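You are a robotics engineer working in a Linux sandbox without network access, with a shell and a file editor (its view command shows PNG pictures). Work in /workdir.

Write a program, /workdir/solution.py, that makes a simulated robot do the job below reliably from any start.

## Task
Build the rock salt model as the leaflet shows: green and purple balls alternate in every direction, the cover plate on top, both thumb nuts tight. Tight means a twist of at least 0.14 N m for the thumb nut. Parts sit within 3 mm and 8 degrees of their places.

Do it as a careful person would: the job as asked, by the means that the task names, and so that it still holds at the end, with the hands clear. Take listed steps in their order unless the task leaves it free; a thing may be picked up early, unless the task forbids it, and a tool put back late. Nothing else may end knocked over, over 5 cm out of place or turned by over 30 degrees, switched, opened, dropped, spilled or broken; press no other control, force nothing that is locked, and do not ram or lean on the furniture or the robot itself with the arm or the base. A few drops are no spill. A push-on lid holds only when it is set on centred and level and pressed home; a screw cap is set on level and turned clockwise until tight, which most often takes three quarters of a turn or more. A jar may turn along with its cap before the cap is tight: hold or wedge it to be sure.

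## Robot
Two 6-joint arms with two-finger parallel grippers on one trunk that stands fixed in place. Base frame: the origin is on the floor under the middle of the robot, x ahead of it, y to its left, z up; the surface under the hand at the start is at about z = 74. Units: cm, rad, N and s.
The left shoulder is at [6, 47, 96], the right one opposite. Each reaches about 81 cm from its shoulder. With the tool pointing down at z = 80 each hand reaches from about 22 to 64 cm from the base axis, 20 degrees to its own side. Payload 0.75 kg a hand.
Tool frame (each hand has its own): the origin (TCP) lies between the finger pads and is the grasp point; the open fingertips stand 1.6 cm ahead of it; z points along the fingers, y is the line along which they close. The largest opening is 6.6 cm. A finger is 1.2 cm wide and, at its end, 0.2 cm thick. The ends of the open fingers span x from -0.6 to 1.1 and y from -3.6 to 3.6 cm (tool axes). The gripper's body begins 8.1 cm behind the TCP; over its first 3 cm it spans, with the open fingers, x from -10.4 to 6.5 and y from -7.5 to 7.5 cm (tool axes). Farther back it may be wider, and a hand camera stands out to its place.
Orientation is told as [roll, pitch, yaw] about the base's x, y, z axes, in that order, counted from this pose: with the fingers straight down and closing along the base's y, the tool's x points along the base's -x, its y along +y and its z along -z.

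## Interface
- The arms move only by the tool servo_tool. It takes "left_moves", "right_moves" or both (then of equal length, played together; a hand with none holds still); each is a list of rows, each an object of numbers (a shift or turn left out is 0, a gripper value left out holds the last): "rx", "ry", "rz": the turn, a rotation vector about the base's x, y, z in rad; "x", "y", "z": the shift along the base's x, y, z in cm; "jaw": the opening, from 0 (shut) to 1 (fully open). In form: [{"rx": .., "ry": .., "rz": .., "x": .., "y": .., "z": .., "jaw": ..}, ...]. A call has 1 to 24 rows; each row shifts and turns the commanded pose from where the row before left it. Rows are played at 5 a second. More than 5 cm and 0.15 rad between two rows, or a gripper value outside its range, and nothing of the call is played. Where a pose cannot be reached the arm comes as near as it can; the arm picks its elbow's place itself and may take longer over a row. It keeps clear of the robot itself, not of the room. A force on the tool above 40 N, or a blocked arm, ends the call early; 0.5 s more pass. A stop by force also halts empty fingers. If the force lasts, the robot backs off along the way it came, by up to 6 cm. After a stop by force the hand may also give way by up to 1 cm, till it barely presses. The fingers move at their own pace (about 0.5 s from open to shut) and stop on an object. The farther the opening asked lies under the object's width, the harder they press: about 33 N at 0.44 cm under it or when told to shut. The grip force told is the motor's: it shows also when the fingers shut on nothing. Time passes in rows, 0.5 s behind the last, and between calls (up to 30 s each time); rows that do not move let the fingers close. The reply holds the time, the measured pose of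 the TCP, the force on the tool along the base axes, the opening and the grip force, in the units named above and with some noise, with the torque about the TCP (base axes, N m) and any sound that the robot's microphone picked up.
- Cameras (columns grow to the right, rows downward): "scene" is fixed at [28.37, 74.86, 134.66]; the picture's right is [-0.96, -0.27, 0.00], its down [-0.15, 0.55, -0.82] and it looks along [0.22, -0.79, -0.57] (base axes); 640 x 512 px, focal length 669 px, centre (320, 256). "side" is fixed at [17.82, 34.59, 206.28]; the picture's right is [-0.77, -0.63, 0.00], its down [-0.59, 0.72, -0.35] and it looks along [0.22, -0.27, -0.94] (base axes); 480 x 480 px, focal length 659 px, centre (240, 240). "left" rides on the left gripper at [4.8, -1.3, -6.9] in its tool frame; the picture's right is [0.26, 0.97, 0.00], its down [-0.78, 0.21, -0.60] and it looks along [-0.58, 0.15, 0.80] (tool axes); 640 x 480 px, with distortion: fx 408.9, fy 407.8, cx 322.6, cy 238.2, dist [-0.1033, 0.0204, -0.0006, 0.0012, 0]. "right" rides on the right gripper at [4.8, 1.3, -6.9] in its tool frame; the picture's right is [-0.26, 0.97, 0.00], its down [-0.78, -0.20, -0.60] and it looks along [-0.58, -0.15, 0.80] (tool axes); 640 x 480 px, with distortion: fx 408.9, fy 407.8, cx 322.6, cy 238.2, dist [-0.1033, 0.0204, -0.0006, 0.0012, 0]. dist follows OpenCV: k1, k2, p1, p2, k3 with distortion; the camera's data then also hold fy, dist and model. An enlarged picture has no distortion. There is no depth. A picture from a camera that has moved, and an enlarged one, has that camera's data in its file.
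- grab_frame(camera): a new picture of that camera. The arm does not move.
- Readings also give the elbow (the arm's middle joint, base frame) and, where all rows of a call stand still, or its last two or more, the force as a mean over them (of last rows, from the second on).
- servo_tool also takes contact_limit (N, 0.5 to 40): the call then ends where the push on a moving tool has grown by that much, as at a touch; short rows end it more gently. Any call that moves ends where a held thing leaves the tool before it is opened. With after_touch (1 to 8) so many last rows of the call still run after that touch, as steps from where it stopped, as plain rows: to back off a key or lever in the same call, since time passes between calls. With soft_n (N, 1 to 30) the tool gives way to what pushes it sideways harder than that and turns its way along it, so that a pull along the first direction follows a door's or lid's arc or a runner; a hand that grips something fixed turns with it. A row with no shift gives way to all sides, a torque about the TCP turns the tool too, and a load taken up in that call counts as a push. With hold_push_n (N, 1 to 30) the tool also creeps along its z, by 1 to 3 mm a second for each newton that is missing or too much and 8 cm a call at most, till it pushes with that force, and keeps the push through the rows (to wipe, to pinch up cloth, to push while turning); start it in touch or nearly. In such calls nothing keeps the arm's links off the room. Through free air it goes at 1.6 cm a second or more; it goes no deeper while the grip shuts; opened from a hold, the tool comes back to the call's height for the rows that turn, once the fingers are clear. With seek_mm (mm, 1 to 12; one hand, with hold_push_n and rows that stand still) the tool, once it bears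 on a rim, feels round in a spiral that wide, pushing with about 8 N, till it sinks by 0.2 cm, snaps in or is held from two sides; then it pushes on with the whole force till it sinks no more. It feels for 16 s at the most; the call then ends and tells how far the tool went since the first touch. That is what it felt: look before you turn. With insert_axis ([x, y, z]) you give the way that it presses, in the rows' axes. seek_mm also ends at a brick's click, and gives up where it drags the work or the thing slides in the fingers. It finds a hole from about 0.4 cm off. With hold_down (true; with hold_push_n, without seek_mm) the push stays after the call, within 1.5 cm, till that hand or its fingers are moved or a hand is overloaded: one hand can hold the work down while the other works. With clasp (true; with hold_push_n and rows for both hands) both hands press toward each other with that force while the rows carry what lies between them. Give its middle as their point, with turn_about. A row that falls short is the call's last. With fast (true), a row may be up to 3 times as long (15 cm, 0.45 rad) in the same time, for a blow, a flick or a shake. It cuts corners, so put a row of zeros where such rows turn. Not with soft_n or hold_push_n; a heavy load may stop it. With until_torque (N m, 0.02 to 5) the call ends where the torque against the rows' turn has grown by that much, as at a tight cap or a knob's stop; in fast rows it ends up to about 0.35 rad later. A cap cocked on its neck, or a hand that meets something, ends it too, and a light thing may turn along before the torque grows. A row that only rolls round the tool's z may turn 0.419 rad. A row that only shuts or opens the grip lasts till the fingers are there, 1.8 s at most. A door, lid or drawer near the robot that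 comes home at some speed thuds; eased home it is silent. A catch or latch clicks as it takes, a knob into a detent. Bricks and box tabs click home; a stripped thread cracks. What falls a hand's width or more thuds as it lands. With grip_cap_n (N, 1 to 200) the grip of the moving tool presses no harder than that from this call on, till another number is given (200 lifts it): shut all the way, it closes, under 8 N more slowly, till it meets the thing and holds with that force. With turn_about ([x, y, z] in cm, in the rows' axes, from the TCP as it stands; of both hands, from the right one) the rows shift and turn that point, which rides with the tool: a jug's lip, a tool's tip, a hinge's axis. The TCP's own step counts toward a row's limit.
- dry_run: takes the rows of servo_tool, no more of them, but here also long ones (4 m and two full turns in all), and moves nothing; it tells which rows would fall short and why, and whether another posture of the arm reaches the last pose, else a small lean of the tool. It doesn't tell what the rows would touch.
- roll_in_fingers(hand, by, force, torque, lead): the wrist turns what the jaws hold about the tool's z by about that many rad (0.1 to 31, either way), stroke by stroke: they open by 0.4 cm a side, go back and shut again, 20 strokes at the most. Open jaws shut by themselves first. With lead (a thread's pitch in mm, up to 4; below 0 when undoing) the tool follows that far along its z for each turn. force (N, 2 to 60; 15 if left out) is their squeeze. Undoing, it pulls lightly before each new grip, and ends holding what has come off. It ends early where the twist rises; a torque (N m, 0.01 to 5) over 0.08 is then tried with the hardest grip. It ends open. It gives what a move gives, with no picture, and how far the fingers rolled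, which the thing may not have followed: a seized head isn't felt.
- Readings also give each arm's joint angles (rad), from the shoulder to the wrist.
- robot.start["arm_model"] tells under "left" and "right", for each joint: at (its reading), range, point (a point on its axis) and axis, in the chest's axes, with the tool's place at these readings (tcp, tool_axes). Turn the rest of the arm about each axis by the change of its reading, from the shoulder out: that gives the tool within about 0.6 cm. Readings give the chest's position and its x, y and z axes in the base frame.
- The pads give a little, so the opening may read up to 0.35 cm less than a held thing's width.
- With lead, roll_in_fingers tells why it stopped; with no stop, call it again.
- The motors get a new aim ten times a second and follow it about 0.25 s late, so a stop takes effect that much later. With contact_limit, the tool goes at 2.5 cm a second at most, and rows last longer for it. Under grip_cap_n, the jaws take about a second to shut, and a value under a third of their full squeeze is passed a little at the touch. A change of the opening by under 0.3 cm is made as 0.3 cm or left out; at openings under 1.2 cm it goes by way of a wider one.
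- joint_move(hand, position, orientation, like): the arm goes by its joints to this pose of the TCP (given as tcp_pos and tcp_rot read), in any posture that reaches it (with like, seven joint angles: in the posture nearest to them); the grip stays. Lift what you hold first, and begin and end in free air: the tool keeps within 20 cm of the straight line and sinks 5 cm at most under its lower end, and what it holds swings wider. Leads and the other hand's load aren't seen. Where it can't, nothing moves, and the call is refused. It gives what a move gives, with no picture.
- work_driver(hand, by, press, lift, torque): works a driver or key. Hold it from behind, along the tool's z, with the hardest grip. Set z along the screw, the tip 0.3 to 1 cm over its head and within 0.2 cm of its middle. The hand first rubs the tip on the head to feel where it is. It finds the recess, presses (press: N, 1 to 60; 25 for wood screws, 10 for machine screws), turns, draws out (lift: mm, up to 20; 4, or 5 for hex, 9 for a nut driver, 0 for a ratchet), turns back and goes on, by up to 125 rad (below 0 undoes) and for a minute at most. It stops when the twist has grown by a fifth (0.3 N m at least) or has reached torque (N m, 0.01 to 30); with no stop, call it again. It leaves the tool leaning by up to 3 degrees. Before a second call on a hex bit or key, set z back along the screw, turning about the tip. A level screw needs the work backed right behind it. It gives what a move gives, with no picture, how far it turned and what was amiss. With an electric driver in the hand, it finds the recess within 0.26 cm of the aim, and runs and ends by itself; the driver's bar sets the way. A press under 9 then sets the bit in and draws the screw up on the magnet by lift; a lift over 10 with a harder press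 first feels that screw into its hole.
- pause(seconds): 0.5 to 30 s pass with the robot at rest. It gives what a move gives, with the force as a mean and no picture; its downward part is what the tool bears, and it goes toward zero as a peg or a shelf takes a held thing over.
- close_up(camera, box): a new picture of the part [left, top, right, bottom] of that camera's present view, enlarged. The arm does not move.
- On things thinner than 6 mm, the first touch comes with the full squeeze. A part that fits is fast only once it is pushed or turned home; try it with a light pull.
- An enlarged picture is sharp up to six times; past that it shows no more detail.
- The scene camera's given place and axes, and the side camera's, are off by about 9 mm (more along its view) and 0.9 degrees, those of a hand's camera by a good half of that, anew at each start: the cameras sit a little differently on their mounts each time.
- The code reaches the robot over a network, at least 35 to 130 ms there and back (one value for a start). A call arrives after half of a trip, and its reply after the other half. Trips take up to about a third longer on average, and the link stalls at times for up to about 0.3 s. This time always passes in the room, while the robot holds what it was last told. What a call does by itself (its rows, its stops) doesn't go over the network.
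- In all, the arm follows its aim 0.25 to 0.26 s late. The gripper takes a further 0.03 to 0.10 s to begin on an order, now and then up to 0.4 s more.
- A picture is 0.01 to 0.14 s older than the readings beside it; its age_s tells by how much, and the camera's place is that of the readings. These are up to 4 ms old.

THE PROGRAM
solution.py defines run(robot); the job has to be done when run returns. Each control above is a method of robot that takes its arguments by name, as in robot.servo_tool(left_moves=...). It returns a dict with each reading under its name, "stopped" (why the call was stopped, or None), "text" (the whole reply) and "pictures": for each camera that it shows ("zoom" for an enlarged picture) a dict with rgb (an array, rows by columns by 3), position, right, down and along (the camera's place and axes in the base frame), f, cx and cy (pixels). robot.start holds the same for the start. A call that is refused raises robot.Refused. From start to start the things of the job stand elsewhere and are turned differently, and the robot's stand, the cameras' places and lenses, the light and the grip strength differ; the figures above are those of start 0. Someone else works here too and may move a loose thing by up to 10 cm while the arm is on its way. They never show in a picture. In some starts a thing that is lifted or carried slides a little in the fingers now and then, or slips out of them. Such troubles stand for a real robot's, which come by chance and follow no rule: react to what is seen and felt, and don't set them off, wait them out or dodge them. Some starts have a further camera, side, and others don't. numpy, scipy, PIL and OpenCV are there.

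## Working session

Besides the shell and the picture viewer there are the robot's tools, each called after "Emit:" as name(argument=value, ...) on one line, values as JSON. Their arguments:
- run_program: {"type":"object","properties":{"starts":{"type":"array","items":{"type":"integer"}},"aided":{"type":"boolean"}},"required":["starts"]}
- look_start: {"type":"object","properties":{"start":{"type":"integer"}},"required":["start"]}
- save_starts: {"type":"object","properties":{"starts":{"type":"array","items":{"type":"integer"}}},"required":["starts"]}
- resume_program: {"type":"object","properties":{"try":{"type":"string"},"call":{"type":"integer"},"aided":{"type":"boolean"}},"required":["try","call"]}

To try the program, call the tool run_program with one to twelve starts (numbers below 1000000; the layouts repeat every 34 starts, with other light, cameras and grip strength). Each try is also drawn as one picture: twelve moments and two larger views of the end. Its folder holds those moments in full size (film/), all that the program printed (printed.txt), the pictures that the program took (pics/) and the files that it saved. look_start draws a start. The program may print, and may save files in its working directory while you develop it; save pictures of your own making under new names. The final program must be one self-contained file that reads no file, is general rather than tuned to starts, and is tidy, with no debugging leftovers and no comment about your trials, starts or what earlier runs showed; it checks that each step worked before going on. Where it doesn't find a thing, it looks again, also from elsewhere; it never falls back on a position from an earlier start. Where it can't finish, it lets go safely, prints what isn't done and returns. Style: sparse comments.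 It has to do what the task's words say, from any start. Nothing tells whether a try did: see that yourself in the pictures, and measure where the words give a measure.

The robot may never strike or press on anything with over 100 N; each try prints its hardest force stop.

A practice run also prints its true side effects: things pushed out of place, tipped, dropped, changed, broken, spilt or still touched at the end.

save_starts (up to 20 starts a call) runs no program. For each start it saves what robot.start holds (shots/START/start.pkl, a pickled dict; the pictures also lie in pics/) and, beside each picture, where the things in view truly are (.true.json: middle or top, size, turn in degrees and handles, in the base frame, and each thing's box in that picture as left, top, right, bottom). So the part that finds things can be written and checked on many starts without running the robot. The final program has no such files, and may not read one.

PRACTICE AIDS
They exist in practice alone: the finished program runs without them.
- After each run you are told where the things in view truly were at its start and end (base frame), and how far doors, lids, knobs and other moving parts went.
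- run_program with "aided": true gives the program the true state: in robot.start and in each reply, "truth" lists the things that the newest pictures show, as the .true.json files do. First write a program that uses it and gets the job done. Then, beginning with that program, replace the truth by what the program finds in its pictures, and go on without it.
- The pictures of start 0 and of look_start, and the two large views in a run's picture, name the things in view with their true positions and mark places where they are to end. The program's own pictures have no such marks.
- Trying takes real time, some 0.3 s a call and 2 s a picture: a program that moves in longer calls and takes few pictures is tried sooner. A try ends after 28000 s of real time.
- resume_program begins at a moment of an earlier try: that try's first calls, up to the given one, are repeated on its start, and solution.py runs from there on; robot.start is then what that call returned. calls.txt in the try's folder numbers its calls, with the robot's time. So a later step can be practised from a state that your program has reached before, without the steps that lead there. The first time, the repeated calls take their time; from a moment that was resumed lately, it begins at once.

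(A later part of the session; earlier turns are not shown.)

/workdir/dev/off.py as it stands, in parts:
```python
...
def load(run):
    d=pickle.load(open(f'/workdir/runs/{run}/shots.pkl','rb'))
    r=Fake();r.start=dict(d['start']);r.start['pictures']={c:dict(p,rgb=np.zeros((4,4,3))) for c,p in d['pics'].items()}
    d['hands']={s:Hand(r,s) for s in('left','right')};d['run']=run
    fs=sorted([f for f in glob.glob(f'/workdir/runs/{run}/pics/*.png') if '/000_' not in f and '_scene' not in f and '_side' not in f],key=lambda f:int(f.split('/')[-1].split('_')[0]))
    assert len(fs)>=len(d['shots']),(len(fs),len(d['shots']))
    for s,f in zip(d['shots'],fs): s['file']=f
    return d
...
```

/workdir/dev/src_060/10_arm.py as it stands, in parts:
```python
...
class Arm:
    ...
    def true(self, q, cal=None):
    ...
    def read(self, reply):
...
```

View /tmp/chk/520.png

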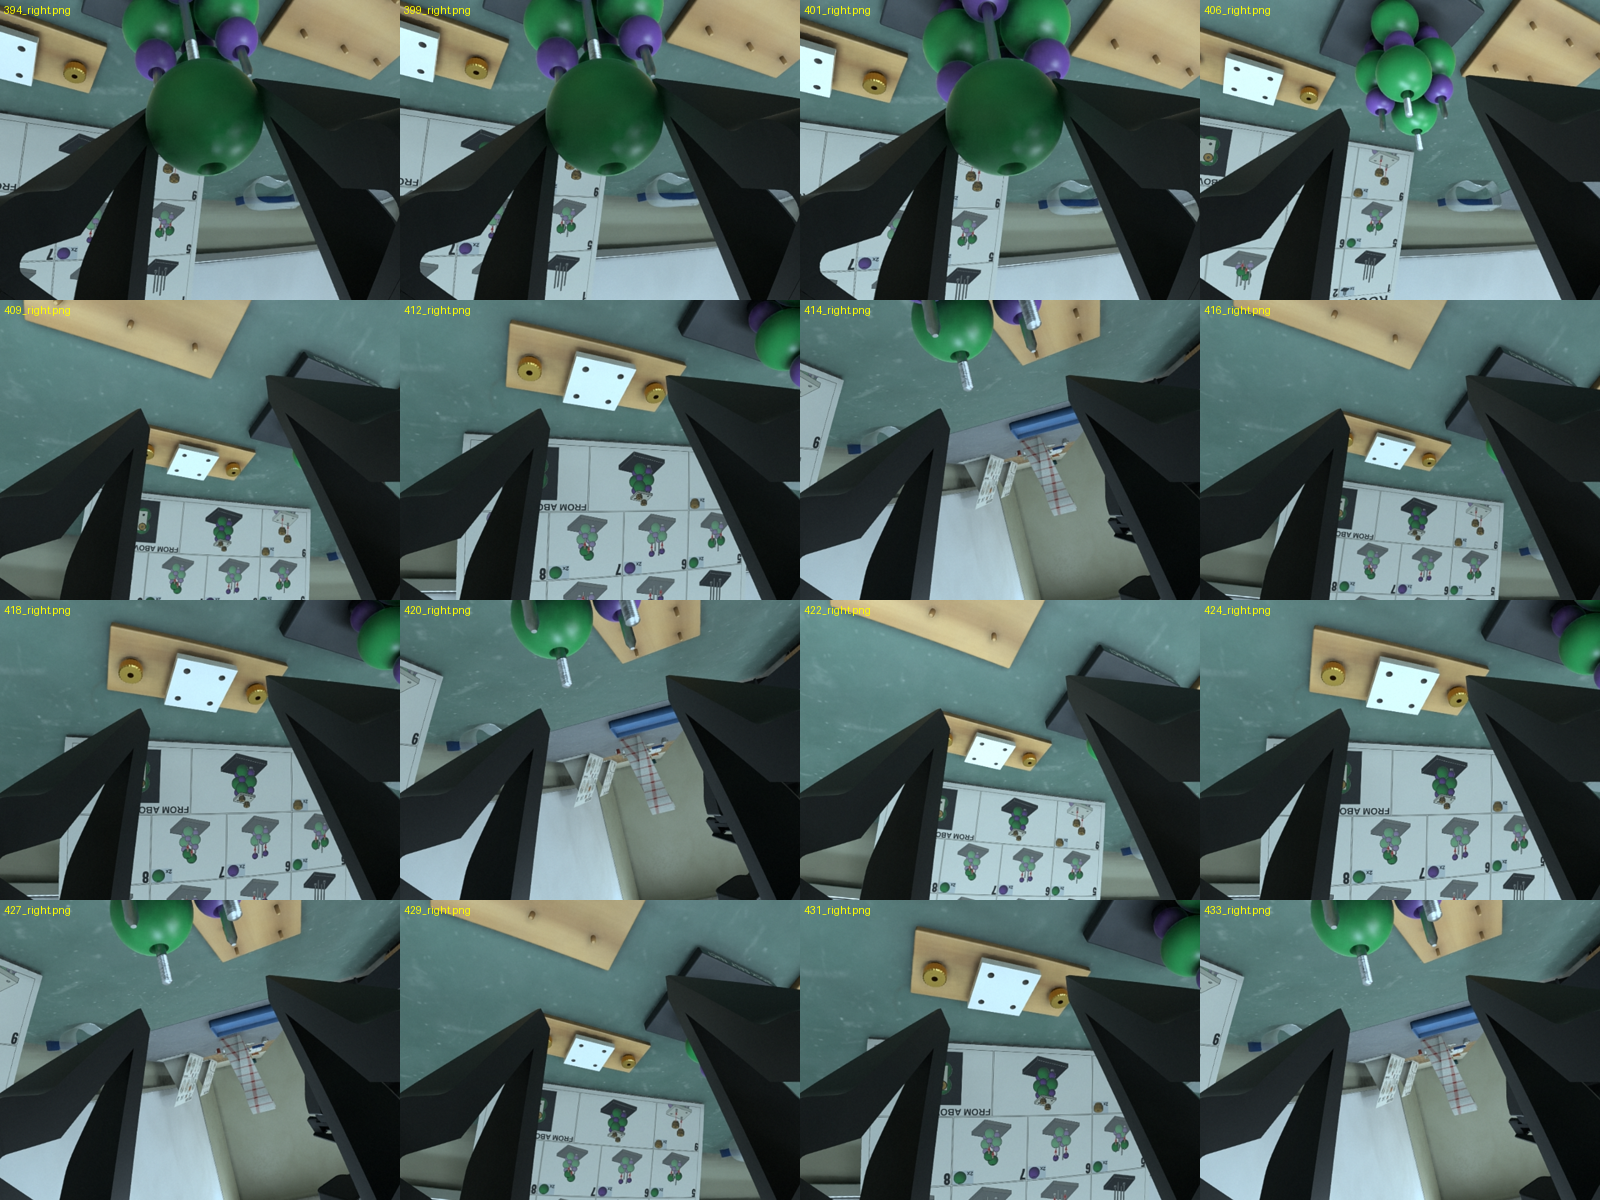

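```bash
cd /workdir && sed -n 420,1130p solution.py
```

```text
    def wobble(self):
        """How unsure its lean is at rest."""
        return 1e-4 if abs(self.R[2, 2]) > .9 else .1

    def handle(self):
        """Where the fingertips' lowest corner goes to take it."""
        return self.p - UP * self.depth


class Ball(Thing):
    """Its place is its centre, and its axis is its bore."""

    RADIUS = {"green": 2.04, "purple": 1.195}
    HALF_HEIGHT = {"green": 1.98, "purple": 1.08}
    GRASP_DEPTH = {"green": 1.15, "purple": .78}
    BOARD = 1.2

    def __init__(self, colour, place):
        super().__init__(place)
        self.colour, self.radius = colour, self.RADIUS[colour]
        self.width, self.under, self.depth = 2 * self.radius, self.HALF_HEIGHT[colour], self.GRASP_DEPTH[colour]
        self.rest = self.BOARD + self.under

    def spheres(self):
        return [(self.p, self.radius)]


class Progress:
    """What is on the stand: the balls' colours on each rod, the plate, and the nuts' heights over the plate."""

    def __init__(self):
        self.stacks = {corner: [] for corner in Stand.CORNERS}
        self.covered = False
        self.nuts = {}
        self.tight = []

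    def missing(self):
        counts = {"balls not on their rods": 12 - sum(map(len, self.stacks.values())),
                  "cover plate not on top": 1 - self.covered, "thumb nuts not tight": 2 - len(self.tight)}
        return ", ".join(f"{count} {what}" for what, count in counts.items() if count)


class Stand(Thing):
    """Its place is the middle of the base's top. Threaded rods stand on the diagonal x = y."""

    rest = 1.7
    HALF, PITCH, ROD = 6., 3.355, .243
    COLLAR, COLLAR_HEIGHT = .605, 1.
    THREAD, THREAD_TIP, PLAIN_TIP = 10.75, 12.05, 11.22
    FIRST_LEVEL, LEVEL, PLATE_TOP = 2.07, 3.07, 11.02
    THREADED, COLLARED = [(1, 1), (-1, -1)], [(-1, 1), (1, -1)]
    CORNERS = THREADED + COLLARED
    STEPS = [(COLLARED, "purple"), (THREADED, "green"), (THREADED, "purple"),
             (COLLARED, "green"), (COLLARED, "purple"), (THREADED, "green")]

    def __init__(self, place, turn, progress):
        super().__init__(place, turn)
        self.progress = progress

    def rod(self, corner, height=0.):
        return np.r_[np.array(corner) * self.PITCH / 2, height]

    def tip(self, corner):
        return self.rod(corner, self.PLAIN_TIP if corner in self.COLLARED else self.THREAD_TIP)

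    def balls(self):
        return [(self.rod(corner, self.FIRST_LEVEL + level * self.LEVEL), Ball.RADIUS[colour])
                for corner, stack in self.progress.stacks.items() for level, colour in enumerate(stack)]

    def edges(self, eye):
        square = self.HALF * np.array([[1, 1, 0], [-1, 1, 0], [-1, -1, 0], [1, -1, 0]])
        edges = [segment(a, b, 10) for a, b in zip(square, np.roll(square, -1, 0)) if (eye - a) @ (a + b) < 0]
        edges += [limb(centre, radius, eye, 14) for centre, radius in self.balls()]
        for corner in self.CORNERS:
            foot = self.rod(corner)
            edges.append(flanks(foot + UP * 2, self.THREAD - 2, self.ROD, eye, 14))
            if corner in self.THREADED:
                rim = circle(foot + UP * self.THREAD, self.ROD, 16)
                edges.append(flanks(foot + UP * self.THREAD, 1., self.ROD, eye, 5))
                edges.append(rim[facing(rim, foot, eye) > .6])
            else:
                rim = circle(foot + UP * self.COLLAR_HEIGHT, self.COLLAR, 16)
                edges.append(rim[facing(rim, foot, eye) > -.7])
        edges = np.concatenate(edges)
        edges = edges[visible(eye, edges[:, :3], self.balls())]
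        if self.progress.covered:
            plate = Plate(UP * self.PLATE_TOP)
            edges = np.r_[edges[visible(eye, edges[:, :3], plate.spheres())],
                          plate.edges(eye - plate.p) + np.r_[plate.p, 0, 0, 0]]
        for corner, height in self.progress.nuts.items():
            edges = edges[visible(eye, edges[:, :3], Nut(self.rod(corner, self.PLATE_TOP + height)).spheres())]
        return edges


class Plate(Thing):
    """Its place is the middle of its top."""

    rest, width, under, depth = 2.4, 5.6, .8, .95
    HOLE = .3
    HOLES = np.array([np.r_[corner, 0] for corner in Stand.CORNERS]) * Stand.PITCH / 2

    def spheres(self):
        return [(self.world([x, y, -.4]), .65) for x, y in itertools.product(np.linspace(-2.4, 2.4, 7), repeat=2)]

    def edges(self, eye):
        square = self.width / 2 * np.array([[1, 1, 0], [-1, 1, 0], [-1, -1, 0], [1, -1, 0]])
        edges = [circle(hole, self.HOLE, 12) for hole in self.HOLES]
        for a, b in zip(square, np.roll(square, -1, 0)):
            edges.append(segment(a, b, 12))
            if unit(eye - a) @ unit(a + b) > .15:
                edges.append(segment(a - UP * self.under, b - UP * self.under, 8))
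        return np.concatenate(edges)


class Nut(Thing):
    """Its place is the middle of its top."""

    width, under = 2.118, 1.432
    BAND, CHAMFER, BOSS, HOLE, COUNTERSINK, MIDDLE = .905, .1, .8, .282, .38, .5
    BOARD, TURN_DEPTH = .8, .97
    FREE = .55  # how far it drops onto a rod before the thread takes
    # The ways it can lie: upright, upside down, on its band, on band and boss. Its axes and its middle's height.
    WAYS = [(rot(lean), height) for leans, height in [([np.zeros(3)], .93), ([[3.14, 0, 0]], .5),
                                                      (1.57 * around(UP, 12), 1.06), (1.06 * around(UP, 12), 1.12)]
            for lean in leans]

    def handle(self):
        return self.middle() - UP * (.55 if self.R[2, 2] > -.5 else .2)

    def spheres(self):
        return [(self.world(-UP * .6), 1.25)]

    def edges(self, eye):
        radius = self.width / 2
        edges = [flanks(-UP * self.under, .3, self.BOSS, eye, 4)]
        for depth, size, side in (0, radius - self.CHAMFER, 1), (self.BAND, radius, -1), (self.under, self.BOSS, -1):
            rim, shows = circle(-UP * depth, size, 32), np.sign(side * (eye[2] + depth))
            edges.append(rim[(-shows * facing(rim, np.zeros(3), eye) > .3) | (shows > 0 and size == self.BOSS)])
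            if shows > 0 and size < radius:
                edges.append(circle(-UP * depth, self.COUNTERSINK if depth else self.HOLE, 20))
        edges = np.concatenate(edges)
        for depth, size in (self.BAND, radius), (self.under, self.BOSS):
            rays = eye - edges[:, :3]
            way = (-depth - edges[:, 2:3]) / (rays[:, 2:] + 1e-9)
            beside = norm((edges[:, :3] + way * rays)[:, :2]) > size + .15
            edges = edges[beside | (way[:, 0] < 1e-6) | (way[:, 0] > 1)]
        return np.r_[edges, flanks(-UP * self.BAND, self.BAND - self.CHAMFER, radius, eye, 6)]


def colour_mask(view, colour):
    r, g, b = cv2.split(cv2.GaussianBlur(view.image, (0, 0), 1.))
    if colour == "green":
        return (g - np.maximum(r, b) > .15 * (g + 12)) & (2 * g - r - b > .56 * (g + 12))
    return (b - g > .27 * (b + 12)) & (r - g > .06 * (b + 12)) & (b > r)


def cone(rays):
    """Axis and half angle of the cone through these rays."""
    axis = np.linalg.lstsq(rays, np.ones(len(rays)), rcond=None)[0]
    return unit(axis), np.arccos(min(1 / norm(axis), 1))


def search_ball(view, axis, angle):
    """The cone near a rough one whose outline shows best."""
    spokes = around(axis, 48)
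    step = max(.016 * angle, .8 / view.f)
    grid = np.mgrid[-7:8, -7:8, -3:11].reshape(3, -1).T * step
    offsets = np.arange(-15, 22) * step
    lines = view.pixels(axis + np.tan(angle + offsets)[:, None, None] * spokes)
    contrast = norm(view.step(lines, unit(lines[-1] - lines[0]), max(1, step * view.f)))
    contrast = np.minimum(contrast, .45) * view.inside(lines)
    shifts = grid[:, :2] @ spokes[[0, 12]]
    index = np.rint((shifts @ spokes.T + grid[:, 2:] - offsets[0]) / step).astype(int)
    best = contrast[index, np.arange(48)].mean(1).argmax()
    return unit(axis + shifts[best]), angle + grid[best, 2]


def trace_ball(view, axis, angle, mask):
    """Sets a cone on a ball's outline. Returns it with the share of the outline seen, or None."""
    for reach in (2.5 + .01 * angle * view.f, 2):
        spokes = around(axis, 120)
        pixels = view.pixels(axis + np.tan(angle) * spokes)
        normals = unit(view.pixels(axis + np.tan(angle + .001) * spokes) - pixels)
        shift, good = view.snap(pixels, normals, reach)
        good &= view.sample(pixels - (2 + .2 * angle * view.f) * normals, mask) > .5
        rays, used = view.rays(pixels + shift[:, None] * normals), good
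        for limit in (1.5, .9, .6):
            if used.sum() < 25:
                return None
            axis, angle = cone(rays[used])
            used = good & (np.abs(np.arccos(rays @ axis) - angle) < max(limit / view.f, .006 * angle))
    return axis, angle, used.mean()


def rough_cones(view, mask):
    """Cones that fit arcs of a mask's outline."""
    random = np.random.default_rng(0)
    for contour in cv2.findContours(mask.astype(np.uint8), cv2.RETR_EXTERNAL, cv2.CHAIN_APPROX_NONE)[0]:
        pixels = contour[view.inside(contour[:, 0], 1), 0]
        if len(pixels) < 20:
            continue
        rays = view.rays(pixels)
        for _ in range(5):
            if len(rays) < 20:
                break
            first, spread = random.integers(0, len(rays), (200, 1)), random.integers(5, len(rays) // 3, (200, 1))
            a, b, c = rays[(first + spread * np.arange(3)) % len(rays)].transpose(1, 0, 2)
            axes = unit(np.cross(b - a, c - a))
            axes *= np.sign(axes[:, 2:])
            angles = np.arccos(np.clip((axes * a).sum(1), -1, 1))
            size = angles * view.f
            off = np.abs(np.arccos(np.clip(axes @ rays.T, -1, 1)) - angles[:, None]) * view.f
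            hits = off < 1 + .008 * np.minimum(size, 150)[:, None]
            score = hits.sum(1) * ((size > 5) & (angles < .45) & (hits.sum(1) > 1.4 * size))
            if score.max() < 15:
                break
            axis, angle = cone(rays[hits[score.argmax()]])
            rays = rays[rays @ axis < np.cos(angle + 3 / view.f)]
            yield axis, angle


def see_balls(view, colour, expected=None):
    """Centres, in the camera's frame, of the balls of one colour, each with the share of its outline seen."""
    mask, radius = colour_mask(view, colour), Ball.RADIUS[colour]
    cones, found = list(rough_cones(view, mask)), []
    if expected is not None:
        centres = expected + np.r_[np.zeros((1, 3)), .25 * radius * around(unit(expected), 6)]
        cones += [(unit(centre), np.arcsin(radius / norm(centre))) for centre in centres]
    balls = [trace_ball(view, *search_ball(view, *rough), mask.astype(np.float32)) for rough in cones]
    for axis, angle, share in sorted(filter(None, balls), key=lambda ball: -ball[2]):
        if share > .3 and all(unit(other) @ axis < np.cos(.3 * angle) for other, _ in found):
            found.append((axis * radius / np.sin(angle), share))
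    return found


def marks(points, planes, weight, offset=0.):
    """Rows that each say: this point lies `offset` in front of this plane through the camera."""
    column = np.ones((len(planes), 1))
    return np.c_[column * points, planes, column * offset, column * np.reshape(weight, (-1, 1))]


def misfit(rows, local):
    return ((rows[:, 3:6] * local).sum(1) - rows[:, 6]) / norm(local) * rows[:, 7]


def ball_marks(view, centre, radius):
    bearing = marks(np.zeros(3), around(unit(centre), 4)[:2], view.f / .4)
    return np.r_[bearing, marks(np.zeros(3), unit(centre)[None], view.f * radius / norm(centre), norm(centre))]


class Hand(Arm):
    """An arm with its camera. It learns its calibration, and where things are, from its own pictures."""

    def __init__(self, robot, side):
        super().__init__(robot, side)
        self.table = 74.
        self.seen = []
        self.load = self.grip = None

    def place_camera(self, view):
        (p, R), (eye, axes) = self.true(view.q), self.eye()
        view.p, view.R = p + R @ eye, R @ axes
        return view

    def look(self, box=None):
        if box is None:
            view = View(self.robot.grab_frame(camera=self.side)["pictures"][self.side])
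        else:
            view = View(self.robot.close_up(camera=self.side, box=[int(v) for v in box])["pictures"]["zoom"])
        R = view.R @ self.mount[1].T
        view.q = self.q = self.inverse(view.p - R @ self.mount[0], R, model=self.forward)
        view.gap = self.gap
        if self.load:
            p, R = self.pose()
            self.load.put(p + R @ self.grip[0], R @ self.grip[1])
        return self.place_camera(view)

    def zoom(self, view, point, width):
        half = width * np.array([.5, .375])
        middle = np.clip(view.project(point), half, [view.width, view.height] - half)
        return self.look(np.r_[middle - half, middle + half])

    def vantage(self, target, azimuth, tilt, distance, roll=0.):
        """The pose from which the camera sees `target` clear of the fingers and their load."""
        R = attitude(azimuth, tilt) @ rot(UP * roll)
        eye, axes = self.eye()
        return target - R @ (eye + distance * axes @ unit([.4 * self.sign if self.load else 0, -.255, 1])), R

    def adjust(self):
        """Fits the calibration, the table's height and the things' places to all that was seen."""
        things = list({id(thing): thing for _, thing, _ in self.seen if thing}.values())
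        joints = np.array([q for q, _, _ in self.seen])
        rows = np.concatenate([rows for _, _, rows in self.seen])
        sighting = np.repeat(np.arange(len(self.seen)), [len(rows) for _, _, rows in self.seen])
        owner = np.array([things.index(thing) if thing else -1 for _, thing, _ in self.seen])[sighting]
        rests = np.array([thing.rest for thing in things])
        before = np.array([thing.pose[:4] for thing in things]).reshape(-1, 4)
        count = len(self.cal)

        def residuals(x):
            cal, table, poses = x[:count], x[count], x[count + 1:].reshape(-1, 4)
            (p, R), (eye, axes) = self.true(joints, cal), self.eye(cal)
            poses0 = np.r_[poses, np.zeros((1, 4))]
            world = apply(rot(poses0[:, 3:] * UP)[owner], rows[:, :3]) + poses0[owner, :3]
            tool = np.where(owner[:, None] < 0, rows[:, :3], ((world - p[sighting])[:, None] @ R[sighting])[:, 0])
            return np.r_[misfit(rows, (tool - eye) @ axes), cal / self.CAL_SIGMA, (table - 74) / .5,
                         (poses[:, 2] - table - rests) / .03, (poses - before).ravel() / 10]

        x = solve(residuals, np.r_[self.cal, self.table, before.ravel()], len(rows))
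        self.cal, self.table = x[:count], x[count]
        for thing, pose in zip(things, x[count + 1:].reshape(-1, 4)):
            thing.pose[:4] = pose
        return np.median(np.abs(residuals(x)[:len(rows)]))

    def find_fingers(self, view):
        """Shifts the camera on its mount to where the dark fingers' outline shows best."""
        edges, (eye, axes) = finger_edges(view.gap), self.eye()
< truncated lines 318-430 >
...sigma = thing.pose.copy(), np.repeat(sigma, [2, 1, 1, 2])

        def residuals(pose):
            local = view.local(rows[:, :3] @ axes_of(pose).T + pose[:3])
            return np.r_[misfit(rows, local), (pose - before) / sigma]

        for reach in reaches:
            rows, count = self.trace(view, thing, reach)
            if len(rows) < 12:
                return 0., rows
            thing.pose = solve(residuals, thing.pose, len(rows), 5)
        return (np.abs(residuals(thing.pose)[:len(rows)]) < 1).sum() / count, rows

    def sight(self, view, thing, span, sigma, turns=(0,), axes=np.eye(3)):
        """Corrects the pose of a thing that is about where it was. Returns whether it is."""
        before = thing.pose.copy()
        share, pose = self.fit(view, thing, sigma)[0], thing.pose
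        for options in [(0,)] + [turns] * (len(turns) > 1):
            if share < .8:
                thing.pose = before.copy()
                self.search(view, thing, span, span / 10, options, axes)
                self.search(view, thing, span / 8, span / 40, axes=axes)
                other = self.fit(view, thing, sigma)[0]
                if other >= share + .08 or share < .5 <= other:
                    share, pose = other, thing.pose
        thing.pose = pose if share >= .5 else before
        return share >= .5

    def top_view(self, view, height, scale):
        """The picture laid onto a level plane: its points, their log colours and which of them show."""
        points = np.mgrid[25:85:scale, -45:45:scale, height:height + .5][..., 0].transpose(1, 2, 0)
        local = view.local(points)
        shown = self.unhidden(view, local) & (norm(local) < 50)
        shown &= visible(view.p, points, self.load.spheres() if self.load else [])
        return points, np.log(view.sample(view.pixels(local)) + 10), shown

    def spot_stand(self, view, progress):
        """Looks for the dark square of the base, then for the turn at which collars, threads and balls fit."""
        points, colours, shown = self.top_view(view, self.table + Stand.rest, .2)
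        if not shown.any():
            return None
        r, g, b = cv2.GaussianBlur(colours, (0, 0), 1.5).transpose(2, 0, 1)
        green = g - (r + b) / 2
        dark = (g < np.median(g[shown]) - .12) & (green < np.percentile(green[shown], 70) - .07)
        balls = (colour_mask(view, "green") | colour_mask(view, "purple")).astype(np.float32)
        shown &= view.sample(view.project(points), balls) < .5
        votes = np.where(shown, np.where(dark, 1, -1), 0).astype(np.float32)
        offsets = np.mgrid[-10:10.1:.2, -10:10.1:.2].transpose(1, 2, 0)
        best = .2, None, None
        for turn in np.arange(-45, 45, 5) * DEG:
            reach = np.abs(offsets @ rot(UP * turn)[:2, :2]).max(-1)
            kernel = (reach < Stand.HALF) * 1. - ((reach > Stand.HALF + .4) & (reach < Stand.HALF + 2))
            score = cv2.filter2D(votes, -1, kernel / np.abs(kernel).sum(), borderType=cv2.BORDER_CONSTANT)
            if score.max() > best[0]:
                best = score.max(), points[np.unravel_index(score.argmax(), score.shape)], turn
        if best[1] is None:
            return None
        found = []
        for quarter in (0, np.pi / 2):
            stand = Stand(best[1], best[2] + quarter, progress)
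            self.search(view, stand, .9, .1, np.arange(-4, 5) * DEG)
            self.search(view, stand, .2, .03)
            share = self.fit(view, stand, [1, .3, .1, 1e-4])[0]
            found.append((self.search(view, stand, 0, .01), share, stand))
        _, share, stand = max(found, key=lambda item: item[0])
        return stand if share > .55 else None

    def spots(self, view, height, measure, inner, outer, least):
        """Points on a level plane at which `measure` of the log colours stands out, the clearest first."""
        points, colours, shown = self.top_view(view, height, .1)
        reach = norm(np.mgrid[-2.5:2.51:.1, -2.5:2.51:.1].transpose(1, 2, 0))
        middle, ring = reach < inner, (reach >= outer[0]) & (reach < outer[1])
        score = cv2.filter2D(measure(*cv2.split(colours)), -1, middle / middle.sum() - ring / ring.sum()) * shown
        peaks = (score > least) & (score == cv2.dilate(score, np.ones((int(14 * outer[1]) | 1,) * 2)))
        return points[peaks][np.argsort(-score[peaks])]

    def spot_plate(self, view):
        holes = self.spots(view, self.table + Plate.rest, lambda r, g, b: -g, .18, (.45, .8), .35)[:40]
        rings = view.project(holes[:, None] + .6 * around(UP, 12))
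        holes = holes[view.sample(rings)[..., 2].mean(1) > 1.2 * np.median(view.image)] if len(holes) else holes
        best = .7, None
        for a, b in itertools.permutations(holes[:12], 2):
            scale = Stand.PITCH / norm(b - a)
            if .93 < scale < 1.13:
                centre = view.p + ((a + b + np.cross(UP, b - a)) / 2 - view.p) * scale
                plate = Plate(centre, wrap(azimuth_of(b - a), np.pi / 2))
                if self.search(view, plate, .2, .05) > .25:
                    share = self.fit(view, plate, [.5, .5, .1, 1e-4])[0]
                    best = max(best, (share, plate), key=lambda item: item[0])
        return best[1]

    def spot_brass(self, view, height):
        """Places near a level plane of brass-coloured things the size of a nut."""
        def yellow(r, g, b):
            return np.minimum(r, g) - b

        return [point for point in self.spots(view, height, yellow, .9, (1.5, 2.2), .15)[:12]
                if np.median(yellow(*np.log(view.sample(view.project(point + .6 * around(UP, 12))) + 10).T)) > .48]

    def spot_nut(self, view, point, floors):
        """Makes out a nut in line with `point` that lies, any way up, at about one of these heights."""
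        found, ray = [], point - view.p
        for axes, height in Nut.WAYS:
            guesses = []
            for floor in floors:
                nut = Nut(point)
                nut.put(view.p + ray * (floor + height - view.p[2]) / ray[2] + axes[:, 2] * Nut.MIDDLE, axes)
                guesses.append((self.search(view, nut, .8, .08), nut))
            nut = max(guesses, key=lambda guess: guess[0])[1]
            self.search(view, nut, .09, .03)
            share = self.fit(view, nut, [.3, .3, 1e-4, nut.wobble()])[0]
            found.append((self.search(view, nut, 0, .01), share, nut))
        contrast, share, nut = max(found, key=lambda item: item[0] * item[1])
        return nut if share > .55 and contrast > .25 else None


class Worker(Hand):
    """A hand that finds, fetches and fits the parts."""

    # The fingertips' lowest corner in the tool frame when the hand leans forward, and when it leans back.
    TIP, HEEL = np.array([.815, 0, 1.555]), np.array([-.167, 0, 1.552])
    BODY = np.array([*itertools.product((-2, 2), np.linspace(-7.5, 7.5, 7), (-8.1, -11)),
                     *itertools.product((-4, 0, 6.5), (-4, 0, 4), (-8.1, -11, -15, -20))])
    CRUISE, PLATFORM = 18.5, 18.5
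    CARRY_FORCE, SPIN_FORCE, FULL_FORCE = 20, 10, 200
    TURN_TILT = 43 * DEG
    TIGHT = .06

    def __init__(self, robot, side, progress):
        super().__init__(robot, side)
        self.progress = progress
        self.balls, self.disturbed, self.stand = [], False, None
        self.board = self.pose()[0]
        self.origin, self.failed_takes = None, []

    def travel(self, p, R, gap=None, height=CRUISE):
        """Goes up, across and down."""
        level, (at, axes) = self.table + height, self.pose()
        stops = [(np.r_[at[:2], level], axes)] * int(at[2] < level - 1)
        stops += [(np.r_[p[:2], max(p[2], level)], R)] + [(p, R)] * int(p[2] < level)
        path = [self.q]
        for place, axes in stops:
            path += self.line(self.within_reach(place, axes), axes, path[-1], 3.5)
        return self.follow(path[1:], gap)

    def observe(self, target, tilt, distance, swing=0, roll=0, height=CRUISE):
        p, R = self.vantage(target, self.bearing(target) + swing * DEG, tilt * DEG, distance, roll * DEG)
        self.travel(np.r_[p[:2], max(p[2], self.table + height)], R, height=height)
        return self.look()

    def park(self):
        azimuth = self.bearing(self.board)
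        self.travel(np.r_[(self.board - 6 * heading(azimuth))[:2], self.table + self.CRUISE], attitude(azimuth, .45))

    def scan(self, spot, first=None):
        """Looks over the table within reach till `spot` finds something in a picture."""
        places = [self.shoulder + reach * heading(-self.sign * inward * DEG)
                  for reach, inward in itertools.product((62, 53, 70, 43, 33), (42, 20, 0, 62))]
        if first is not None:
            places.insert(0, first + 4 * heading(self.bearing(first)))
        for place in places:
            found = spot(self.observe(np.r_[place[:2], self.table + 2], 12, 27))
            if found:
                return found

    def survey(self):
        """Calibrates the arm and its camera on the balls of its side and on the stand."""
        self.cal, self.table, self.seen, self.balls = np.zeros_like(self.cal), 74., [], []

        def own(balls):
            return [ball for ball in balls if ball.p[1] * self.sign > 0]

        def spot(view):
            return own(ball for ball, _ in self.spot_balls(self.place_camera(view), 5))

        view = self.look()
        self.find_fingers(view)
        self.note_fingers(view)
        self.adjust()
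        near, balls = spot(view) or self.scan(spot), []
        if not near:
            raise Failed(f"the {self.side} hand sees no balls on its side")
        for i, (swing, tilt, roll, distance) in enumerate([(0, 5, 0, 27), (-25, 15, -25, 24), (35, 30, 0, 22),
                                                           (20, 5, 25, 21), (45, 28, -20, 19), (-35, 30, 25, 22)]):
            self.board = np.r_[np.mean([ball.p[:2] for ball in near], 0), self.table + 3]
            view = self.observe(self.board, tilt, distance, self.sign * swing, roll, 11 if i else self.CRUISE)
            self.note_fingers(view)
            self.note_balls(view, balls, 4 if i < 3 else 2)
            self.adjust()
            near = own(balls) or near
        self.balls = own(balls)
        self.find_stand()
        for swing, tilt, distance, height in [(0, 15, 25, 3), (-25, 25, 20, 5), (0, 32, 14, 9),
                                              (-45, 40, 13, 10), (40, 40, 13, 10)]:
            view = self.observe(self.stand.p + UP * height, tilt, distance, swing, height=16.5)
            self.search(view, self.stand, .6, .05)
            share, rows = self.fit(view, self.stand, [1, .1, .1, 1e-4])
            if share < .55:
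                return False
            self.seen.append((view.q, self.stand, rows))
            left_over = self.adjust()
        return left_over < .4

    def find_stand(self):
        def spot(view):
            return self.spot_stand(view, self.progress)

        stand = self.stand
        for _ in range(3):
            stand = self.scan(spot, stand and stand.p)
            closer = stand and spot(self.observe(stand.p + UP * 4, 15, 25))
            if closer:
                if self.stand:
                    closer.pose[3] = self.stand.pose[3] + wrap(closer.pose[3] - self.stand.pose[3], np.pi)
                self.stand = closer
                return
        raise Failed(f"the {self.side} hand doesn't find the stand")

    def sight_stand(self, view):
        return self.sight(view, self.stand, .6, [.2, .05, .02, 1e-4], np.arange(-4, 5, 2) * DEG)

    def stand_moved(self, view):
        """Whether the little that shows of the stand speaks against its known place."""
        stand = Stand(self.stand.p, self.stand.pose[3], self.progress)
        return len(self.outline(view, stand)) > 20 and self.fit(view, stand, [.2, .05, .02, 1e-4], (8, 4, 2))[0] < .3

    def find_ball(self, colour):
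        """The nearest ball of a colour. Once one has gone astray, each is looked for anew, and so is its bore."""
        def spot(view):
            self.balls = [ball for ball, _ in self.spot_balls(view, 1)
                          if norm((ball.p - self.shoulder)[:2]) < 74 and norm((ball.p - self.stand.p)[:2]) > 4]
            return [ball for ball in self.balls if ball.colour == colour]

        balls = [ball for ball in self.balls if ball.colour == colour and not self.disturbed]
        balls = balls or self.scan(spot, self.origin[0] if self.origin else self.board)
        if not balls:
            return None
        ball = min(balls, key=lambda ball: norm(ball.p - self.shoulder))
        self.balls.remove(ball)
        if self.disturbed:
            # A bore that shows from none of these places leans away from the robot.
            ball.pose[4:] = np.cross(UP, heading(self.bearing(ball.p)))[:2] * 45 * DEG
            for swing, tilt in (0, 0), (50, 35), (-50, 35), (0, 35):
                view = self.observe(ball.p, tilt, 25, swing, height=16)
                if self.locate(view, ball) and self.spot_bore(self.zoom(view, ball.p, 200), ball):
                    break
        return ball

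    def find_plate(self):
        plate = self.scan(self.spot_plate, self.origin and self.origin[0])
        return plate and (self.spot_plate(self.observe(plate.p, 20, 25, height=16)) or plate)

    def find_nut(self, swings):
        """Looks for a loose nut within reach: on the table, a board or the stand's base, then on the plate."""
        tried = [self.nut(corner).p for corner in self.progress.nuts]

        def spot(view, floors=self.table + np.array([0, Nut.BOARD, Stand.rest])):
            level = np.mean(floors) + 1
            for point in self.spot_brass(view, level):
                if norm((point - self.shoulder)[:2]) > 76 or any(norm(point - other) < 1.8 for other in tried):
                    continue
                tried.append(point)
                for swing in swings:
                    view = self.observe(point, 20, 25, swing * self.sign, height=16)
                    for place in [p for p in self.spot_brass(view, level) if norm(p - point) < 2.5][:1]:
                        nut = self.spot_nut(self.zoom(view, place, 160), place, floors)
                        if nut:
                            return nut

        top = self.stand.p + UP * Stand.PLATE_TOP
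        return self.scan(spot, self.origin and self.origin[0]) or spot(self.observe(top, 15, 22), top[2:])

    def locate(self, view, thing):
        """Corrects the place of a loose part. Returns whether it is about where it was."""
        if not isinstance(thing, Ball):
            return self.sight(view, thing, 1.5, [.3, .1, .05, thing.wobble()], np.arange(-9, 10, 3) * DEG)
        place = self.sight_ball(view, thing, 2.5)
        if place is not None:
            level = self.table + min(thing.rest, thing.under, key=lambda height: abs(self.table + height - place[2]))
            thing.pose[:3] = view.p + (place - view.p) * (level - view.p[2]) / (place - view.p)[2]
        return place is not None
```

```bash
cd /workdir; ls runs | awk -F'_start' '{ if ($2 % 34 == 10) print }'; ls shots | wc -l; cat dev/off.py | head -60
```

```text
023_start10
024_start10
053_start418
061_start520
74
import sys,glob,pickle,json,time,numpy as np,cv2
sys.path.insert(0,'/workdir')
exec(''.join(open(f).read() for f in sorted(glob.glob('/workdir/src/*.py'))))
np.set_printoptions(precision=2, suppress=True, linewidth=200)
class Fake: pass
def load(run):
    d=pickle.load(open(f'/workdir/runs/{run}/shots.pkl','rb'))
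    r=Fake();r.start=dict(d['start']);r.start['pictures']={c:dict(p,rgb=np.zeros((4,4,3))) for c,p in d['pics'].items()}
    d['hands']={s:Hand(r,s) for s in('left','right')};d['run']=run
    fs=sorted([f for f in glob.glob(f'/workdir/runs/{run}/pics/*.png') if '/000_' not in f and '_scene' not in f and '_side' not in f],key=lambda f:int(f.split('/')[-1].split('_')[0]))
    assert len(fs)>=len(d['shots']),(len(fs),len(d['shots']))
    for s,f in zip(d['shots'],fs): s['file']=f
    return d
def view(d,s,cal=True):
    f=s['file']
    v=View(dict(s['pic'],rgb=cv2.imread(f)[:,:,::-1]));v.q=s['q'];v.gap=s['gap'];v.n=s['n']
    h=d['hands'][s['side']]
    if cal: h.cal=s['cal'].copy();h.table=s['table']
    h.q=v.q;h.gap=v.gap
    return h.place_camera(v)
def draw(v,pts=(),col=(0,0,255),im=None,text=None):
    im=(255*(v.image/255)**.8).astype(np.uint8)[:,:,::-1].copy() if im is None else im
    for u in pts:
        if np.abs(u).max()<3000: cv2.circle(im,tuple((u*16).round().astype(int)),16,col,-1,cv2.LINE_AA,4)
    if text: cv2.putText(im,text,(5,470),0,.7,(0,255,255),2)
    return im
def sheet(ims,n,f='/workdir/dev/t.png'):
    ims=list(ims)
    while len(ims)%n: ims.append(ims[0]*0)
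    cv2.imwrite(f,np.vstack([np.hstack(ims[i:i+n]) for i in range(0,len(ims),n)]))
```

```bash
cd /workdir
cat > dev/plans.py <<'E'
exec(open('/workdir/dev/off.py').read())
def layout(n):
    st=pickle.load(open(f'/workdir/shots/{n}/start.pkl','rb'))
    things={}
    for f in glob.glob(f'/workdir/shots/{n}/pics/*.true.json'):
        d=json.load(open(f))
        for t in (d if isinstance(d,list) else d.get('things',d)):
            things[(t['name'],)+tuple(np.round(t.get('middle',t.get('top')),0))]=t
    return st,list(things.values())
if __name__=='__main__':
    f=glob.glob('/workdir/shots/10/pics/*.true.json')[0]; print(open(f).read()[:900])
E
python dev/plans.py; grep -n -i -E "plate|pick" runs/053_start418/log.txt | head -30; ls runs/053_start418
```

```text
{"time_s": 0.0, "things": [{"name": "sodium ball", "centre": [48.5, -21.4, 76.3], "size": [2.4, 2.4, 2.2], "yaw": -92.0, "tilt": 0, "foot_top_z": [75.2, 77.4], "box": [280, 174, 291, 186]}, {"name": "sodium ball", "centre": [42.1, -27.2, 76.3], "size": [2.4, 2.4, 2.2], "yaw": -92.0, "tilt": 0, "foot_top_z": [75.2, 77.4]}, {"name": "chloride ball", "centre": [48.3, -27.4, 77.2], "size": [4.1, 4.1, 4.0], "yaw": -92.0, "tilt": 0, "foot_top_z": [75.2, 79.2], "box": [299, 154, 318, 173]}, {"name": "chloride ball", "centre": [48.7, -15.4, 77.2], "size": [4.1, 4.1, 4.0], "yaw": -92.0, "tilt": 0, "foot_top_z": [75.2, 79.2], "box": [253, 185, 272, 204]}, {"name": "sodium ball", "centre": [42.5, -15.2, 76.3], "size": [2.4, 2.4, 2.2], "yaw": -92.0, "tilt": 0, "foot_top_z": [75.2, 77.4], "box": [273, 213, 284, 224]}, {"name": "sodium ball", "centre": [50.6, 13.3, 76.3], "size": [2.4, 2.4, 2.2], "yaw
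11:  #66 l pick True (0,23) gap 2.25
19:  #86 l pick True (0,23) gap 2.25
32:  #110 r pick True (0,34) gap 2.26
48:  #139 l pick True (0,29) gap 3.90
62:  #162 r pick True (0,25) gap 3.92
70:  #182 r pick True (0,25) gap 3.94
87:  #215 l pick True (-9,29) gap 2.23
103:  #243 r pick True (0,25) gap 2.28
121:  #274 l pick True (0,23) gap 3.89
143:  #312 r pick True (14,24) gap 3.89
153:  #334 r pick True (-170,25) gap 3.84
161:  #355 r pick True (0,31) gap 3.94
178:  #421 l pick True (-12,34) gap 2.29
188:  #452 l pick False (-91,24) gap 3.87
195:  #466 l pick True (-31,24) gap 2.26
203:  #486 l pick True (0,23) gap 2.26
219:  #524 r pick True (0,31) gap 2.28
235:  #580 l pick True (0,29) gap 3.89
251:  #608 r pick True (0,27) gap 3.94
260:#623 CHECK r add_plate ()
262:  #627 r plan plate (0, 0) [ 63.93 -10.79  76.52] (0,45) (89,45)
266:  #638 r pick True (0,45) gap 5.50
280:  #677 r pick True (50,45) gap 1.99
285:  #693 r pick True (10,39) gap 1.98
294:  #714 r pick True (59,39) gap 1.98
309:  #781 r pick True (0,25) gap 1.99
calls.txt
film
film.png
log.txt
pics
printed.txt
shots.pkl
solution.py
```

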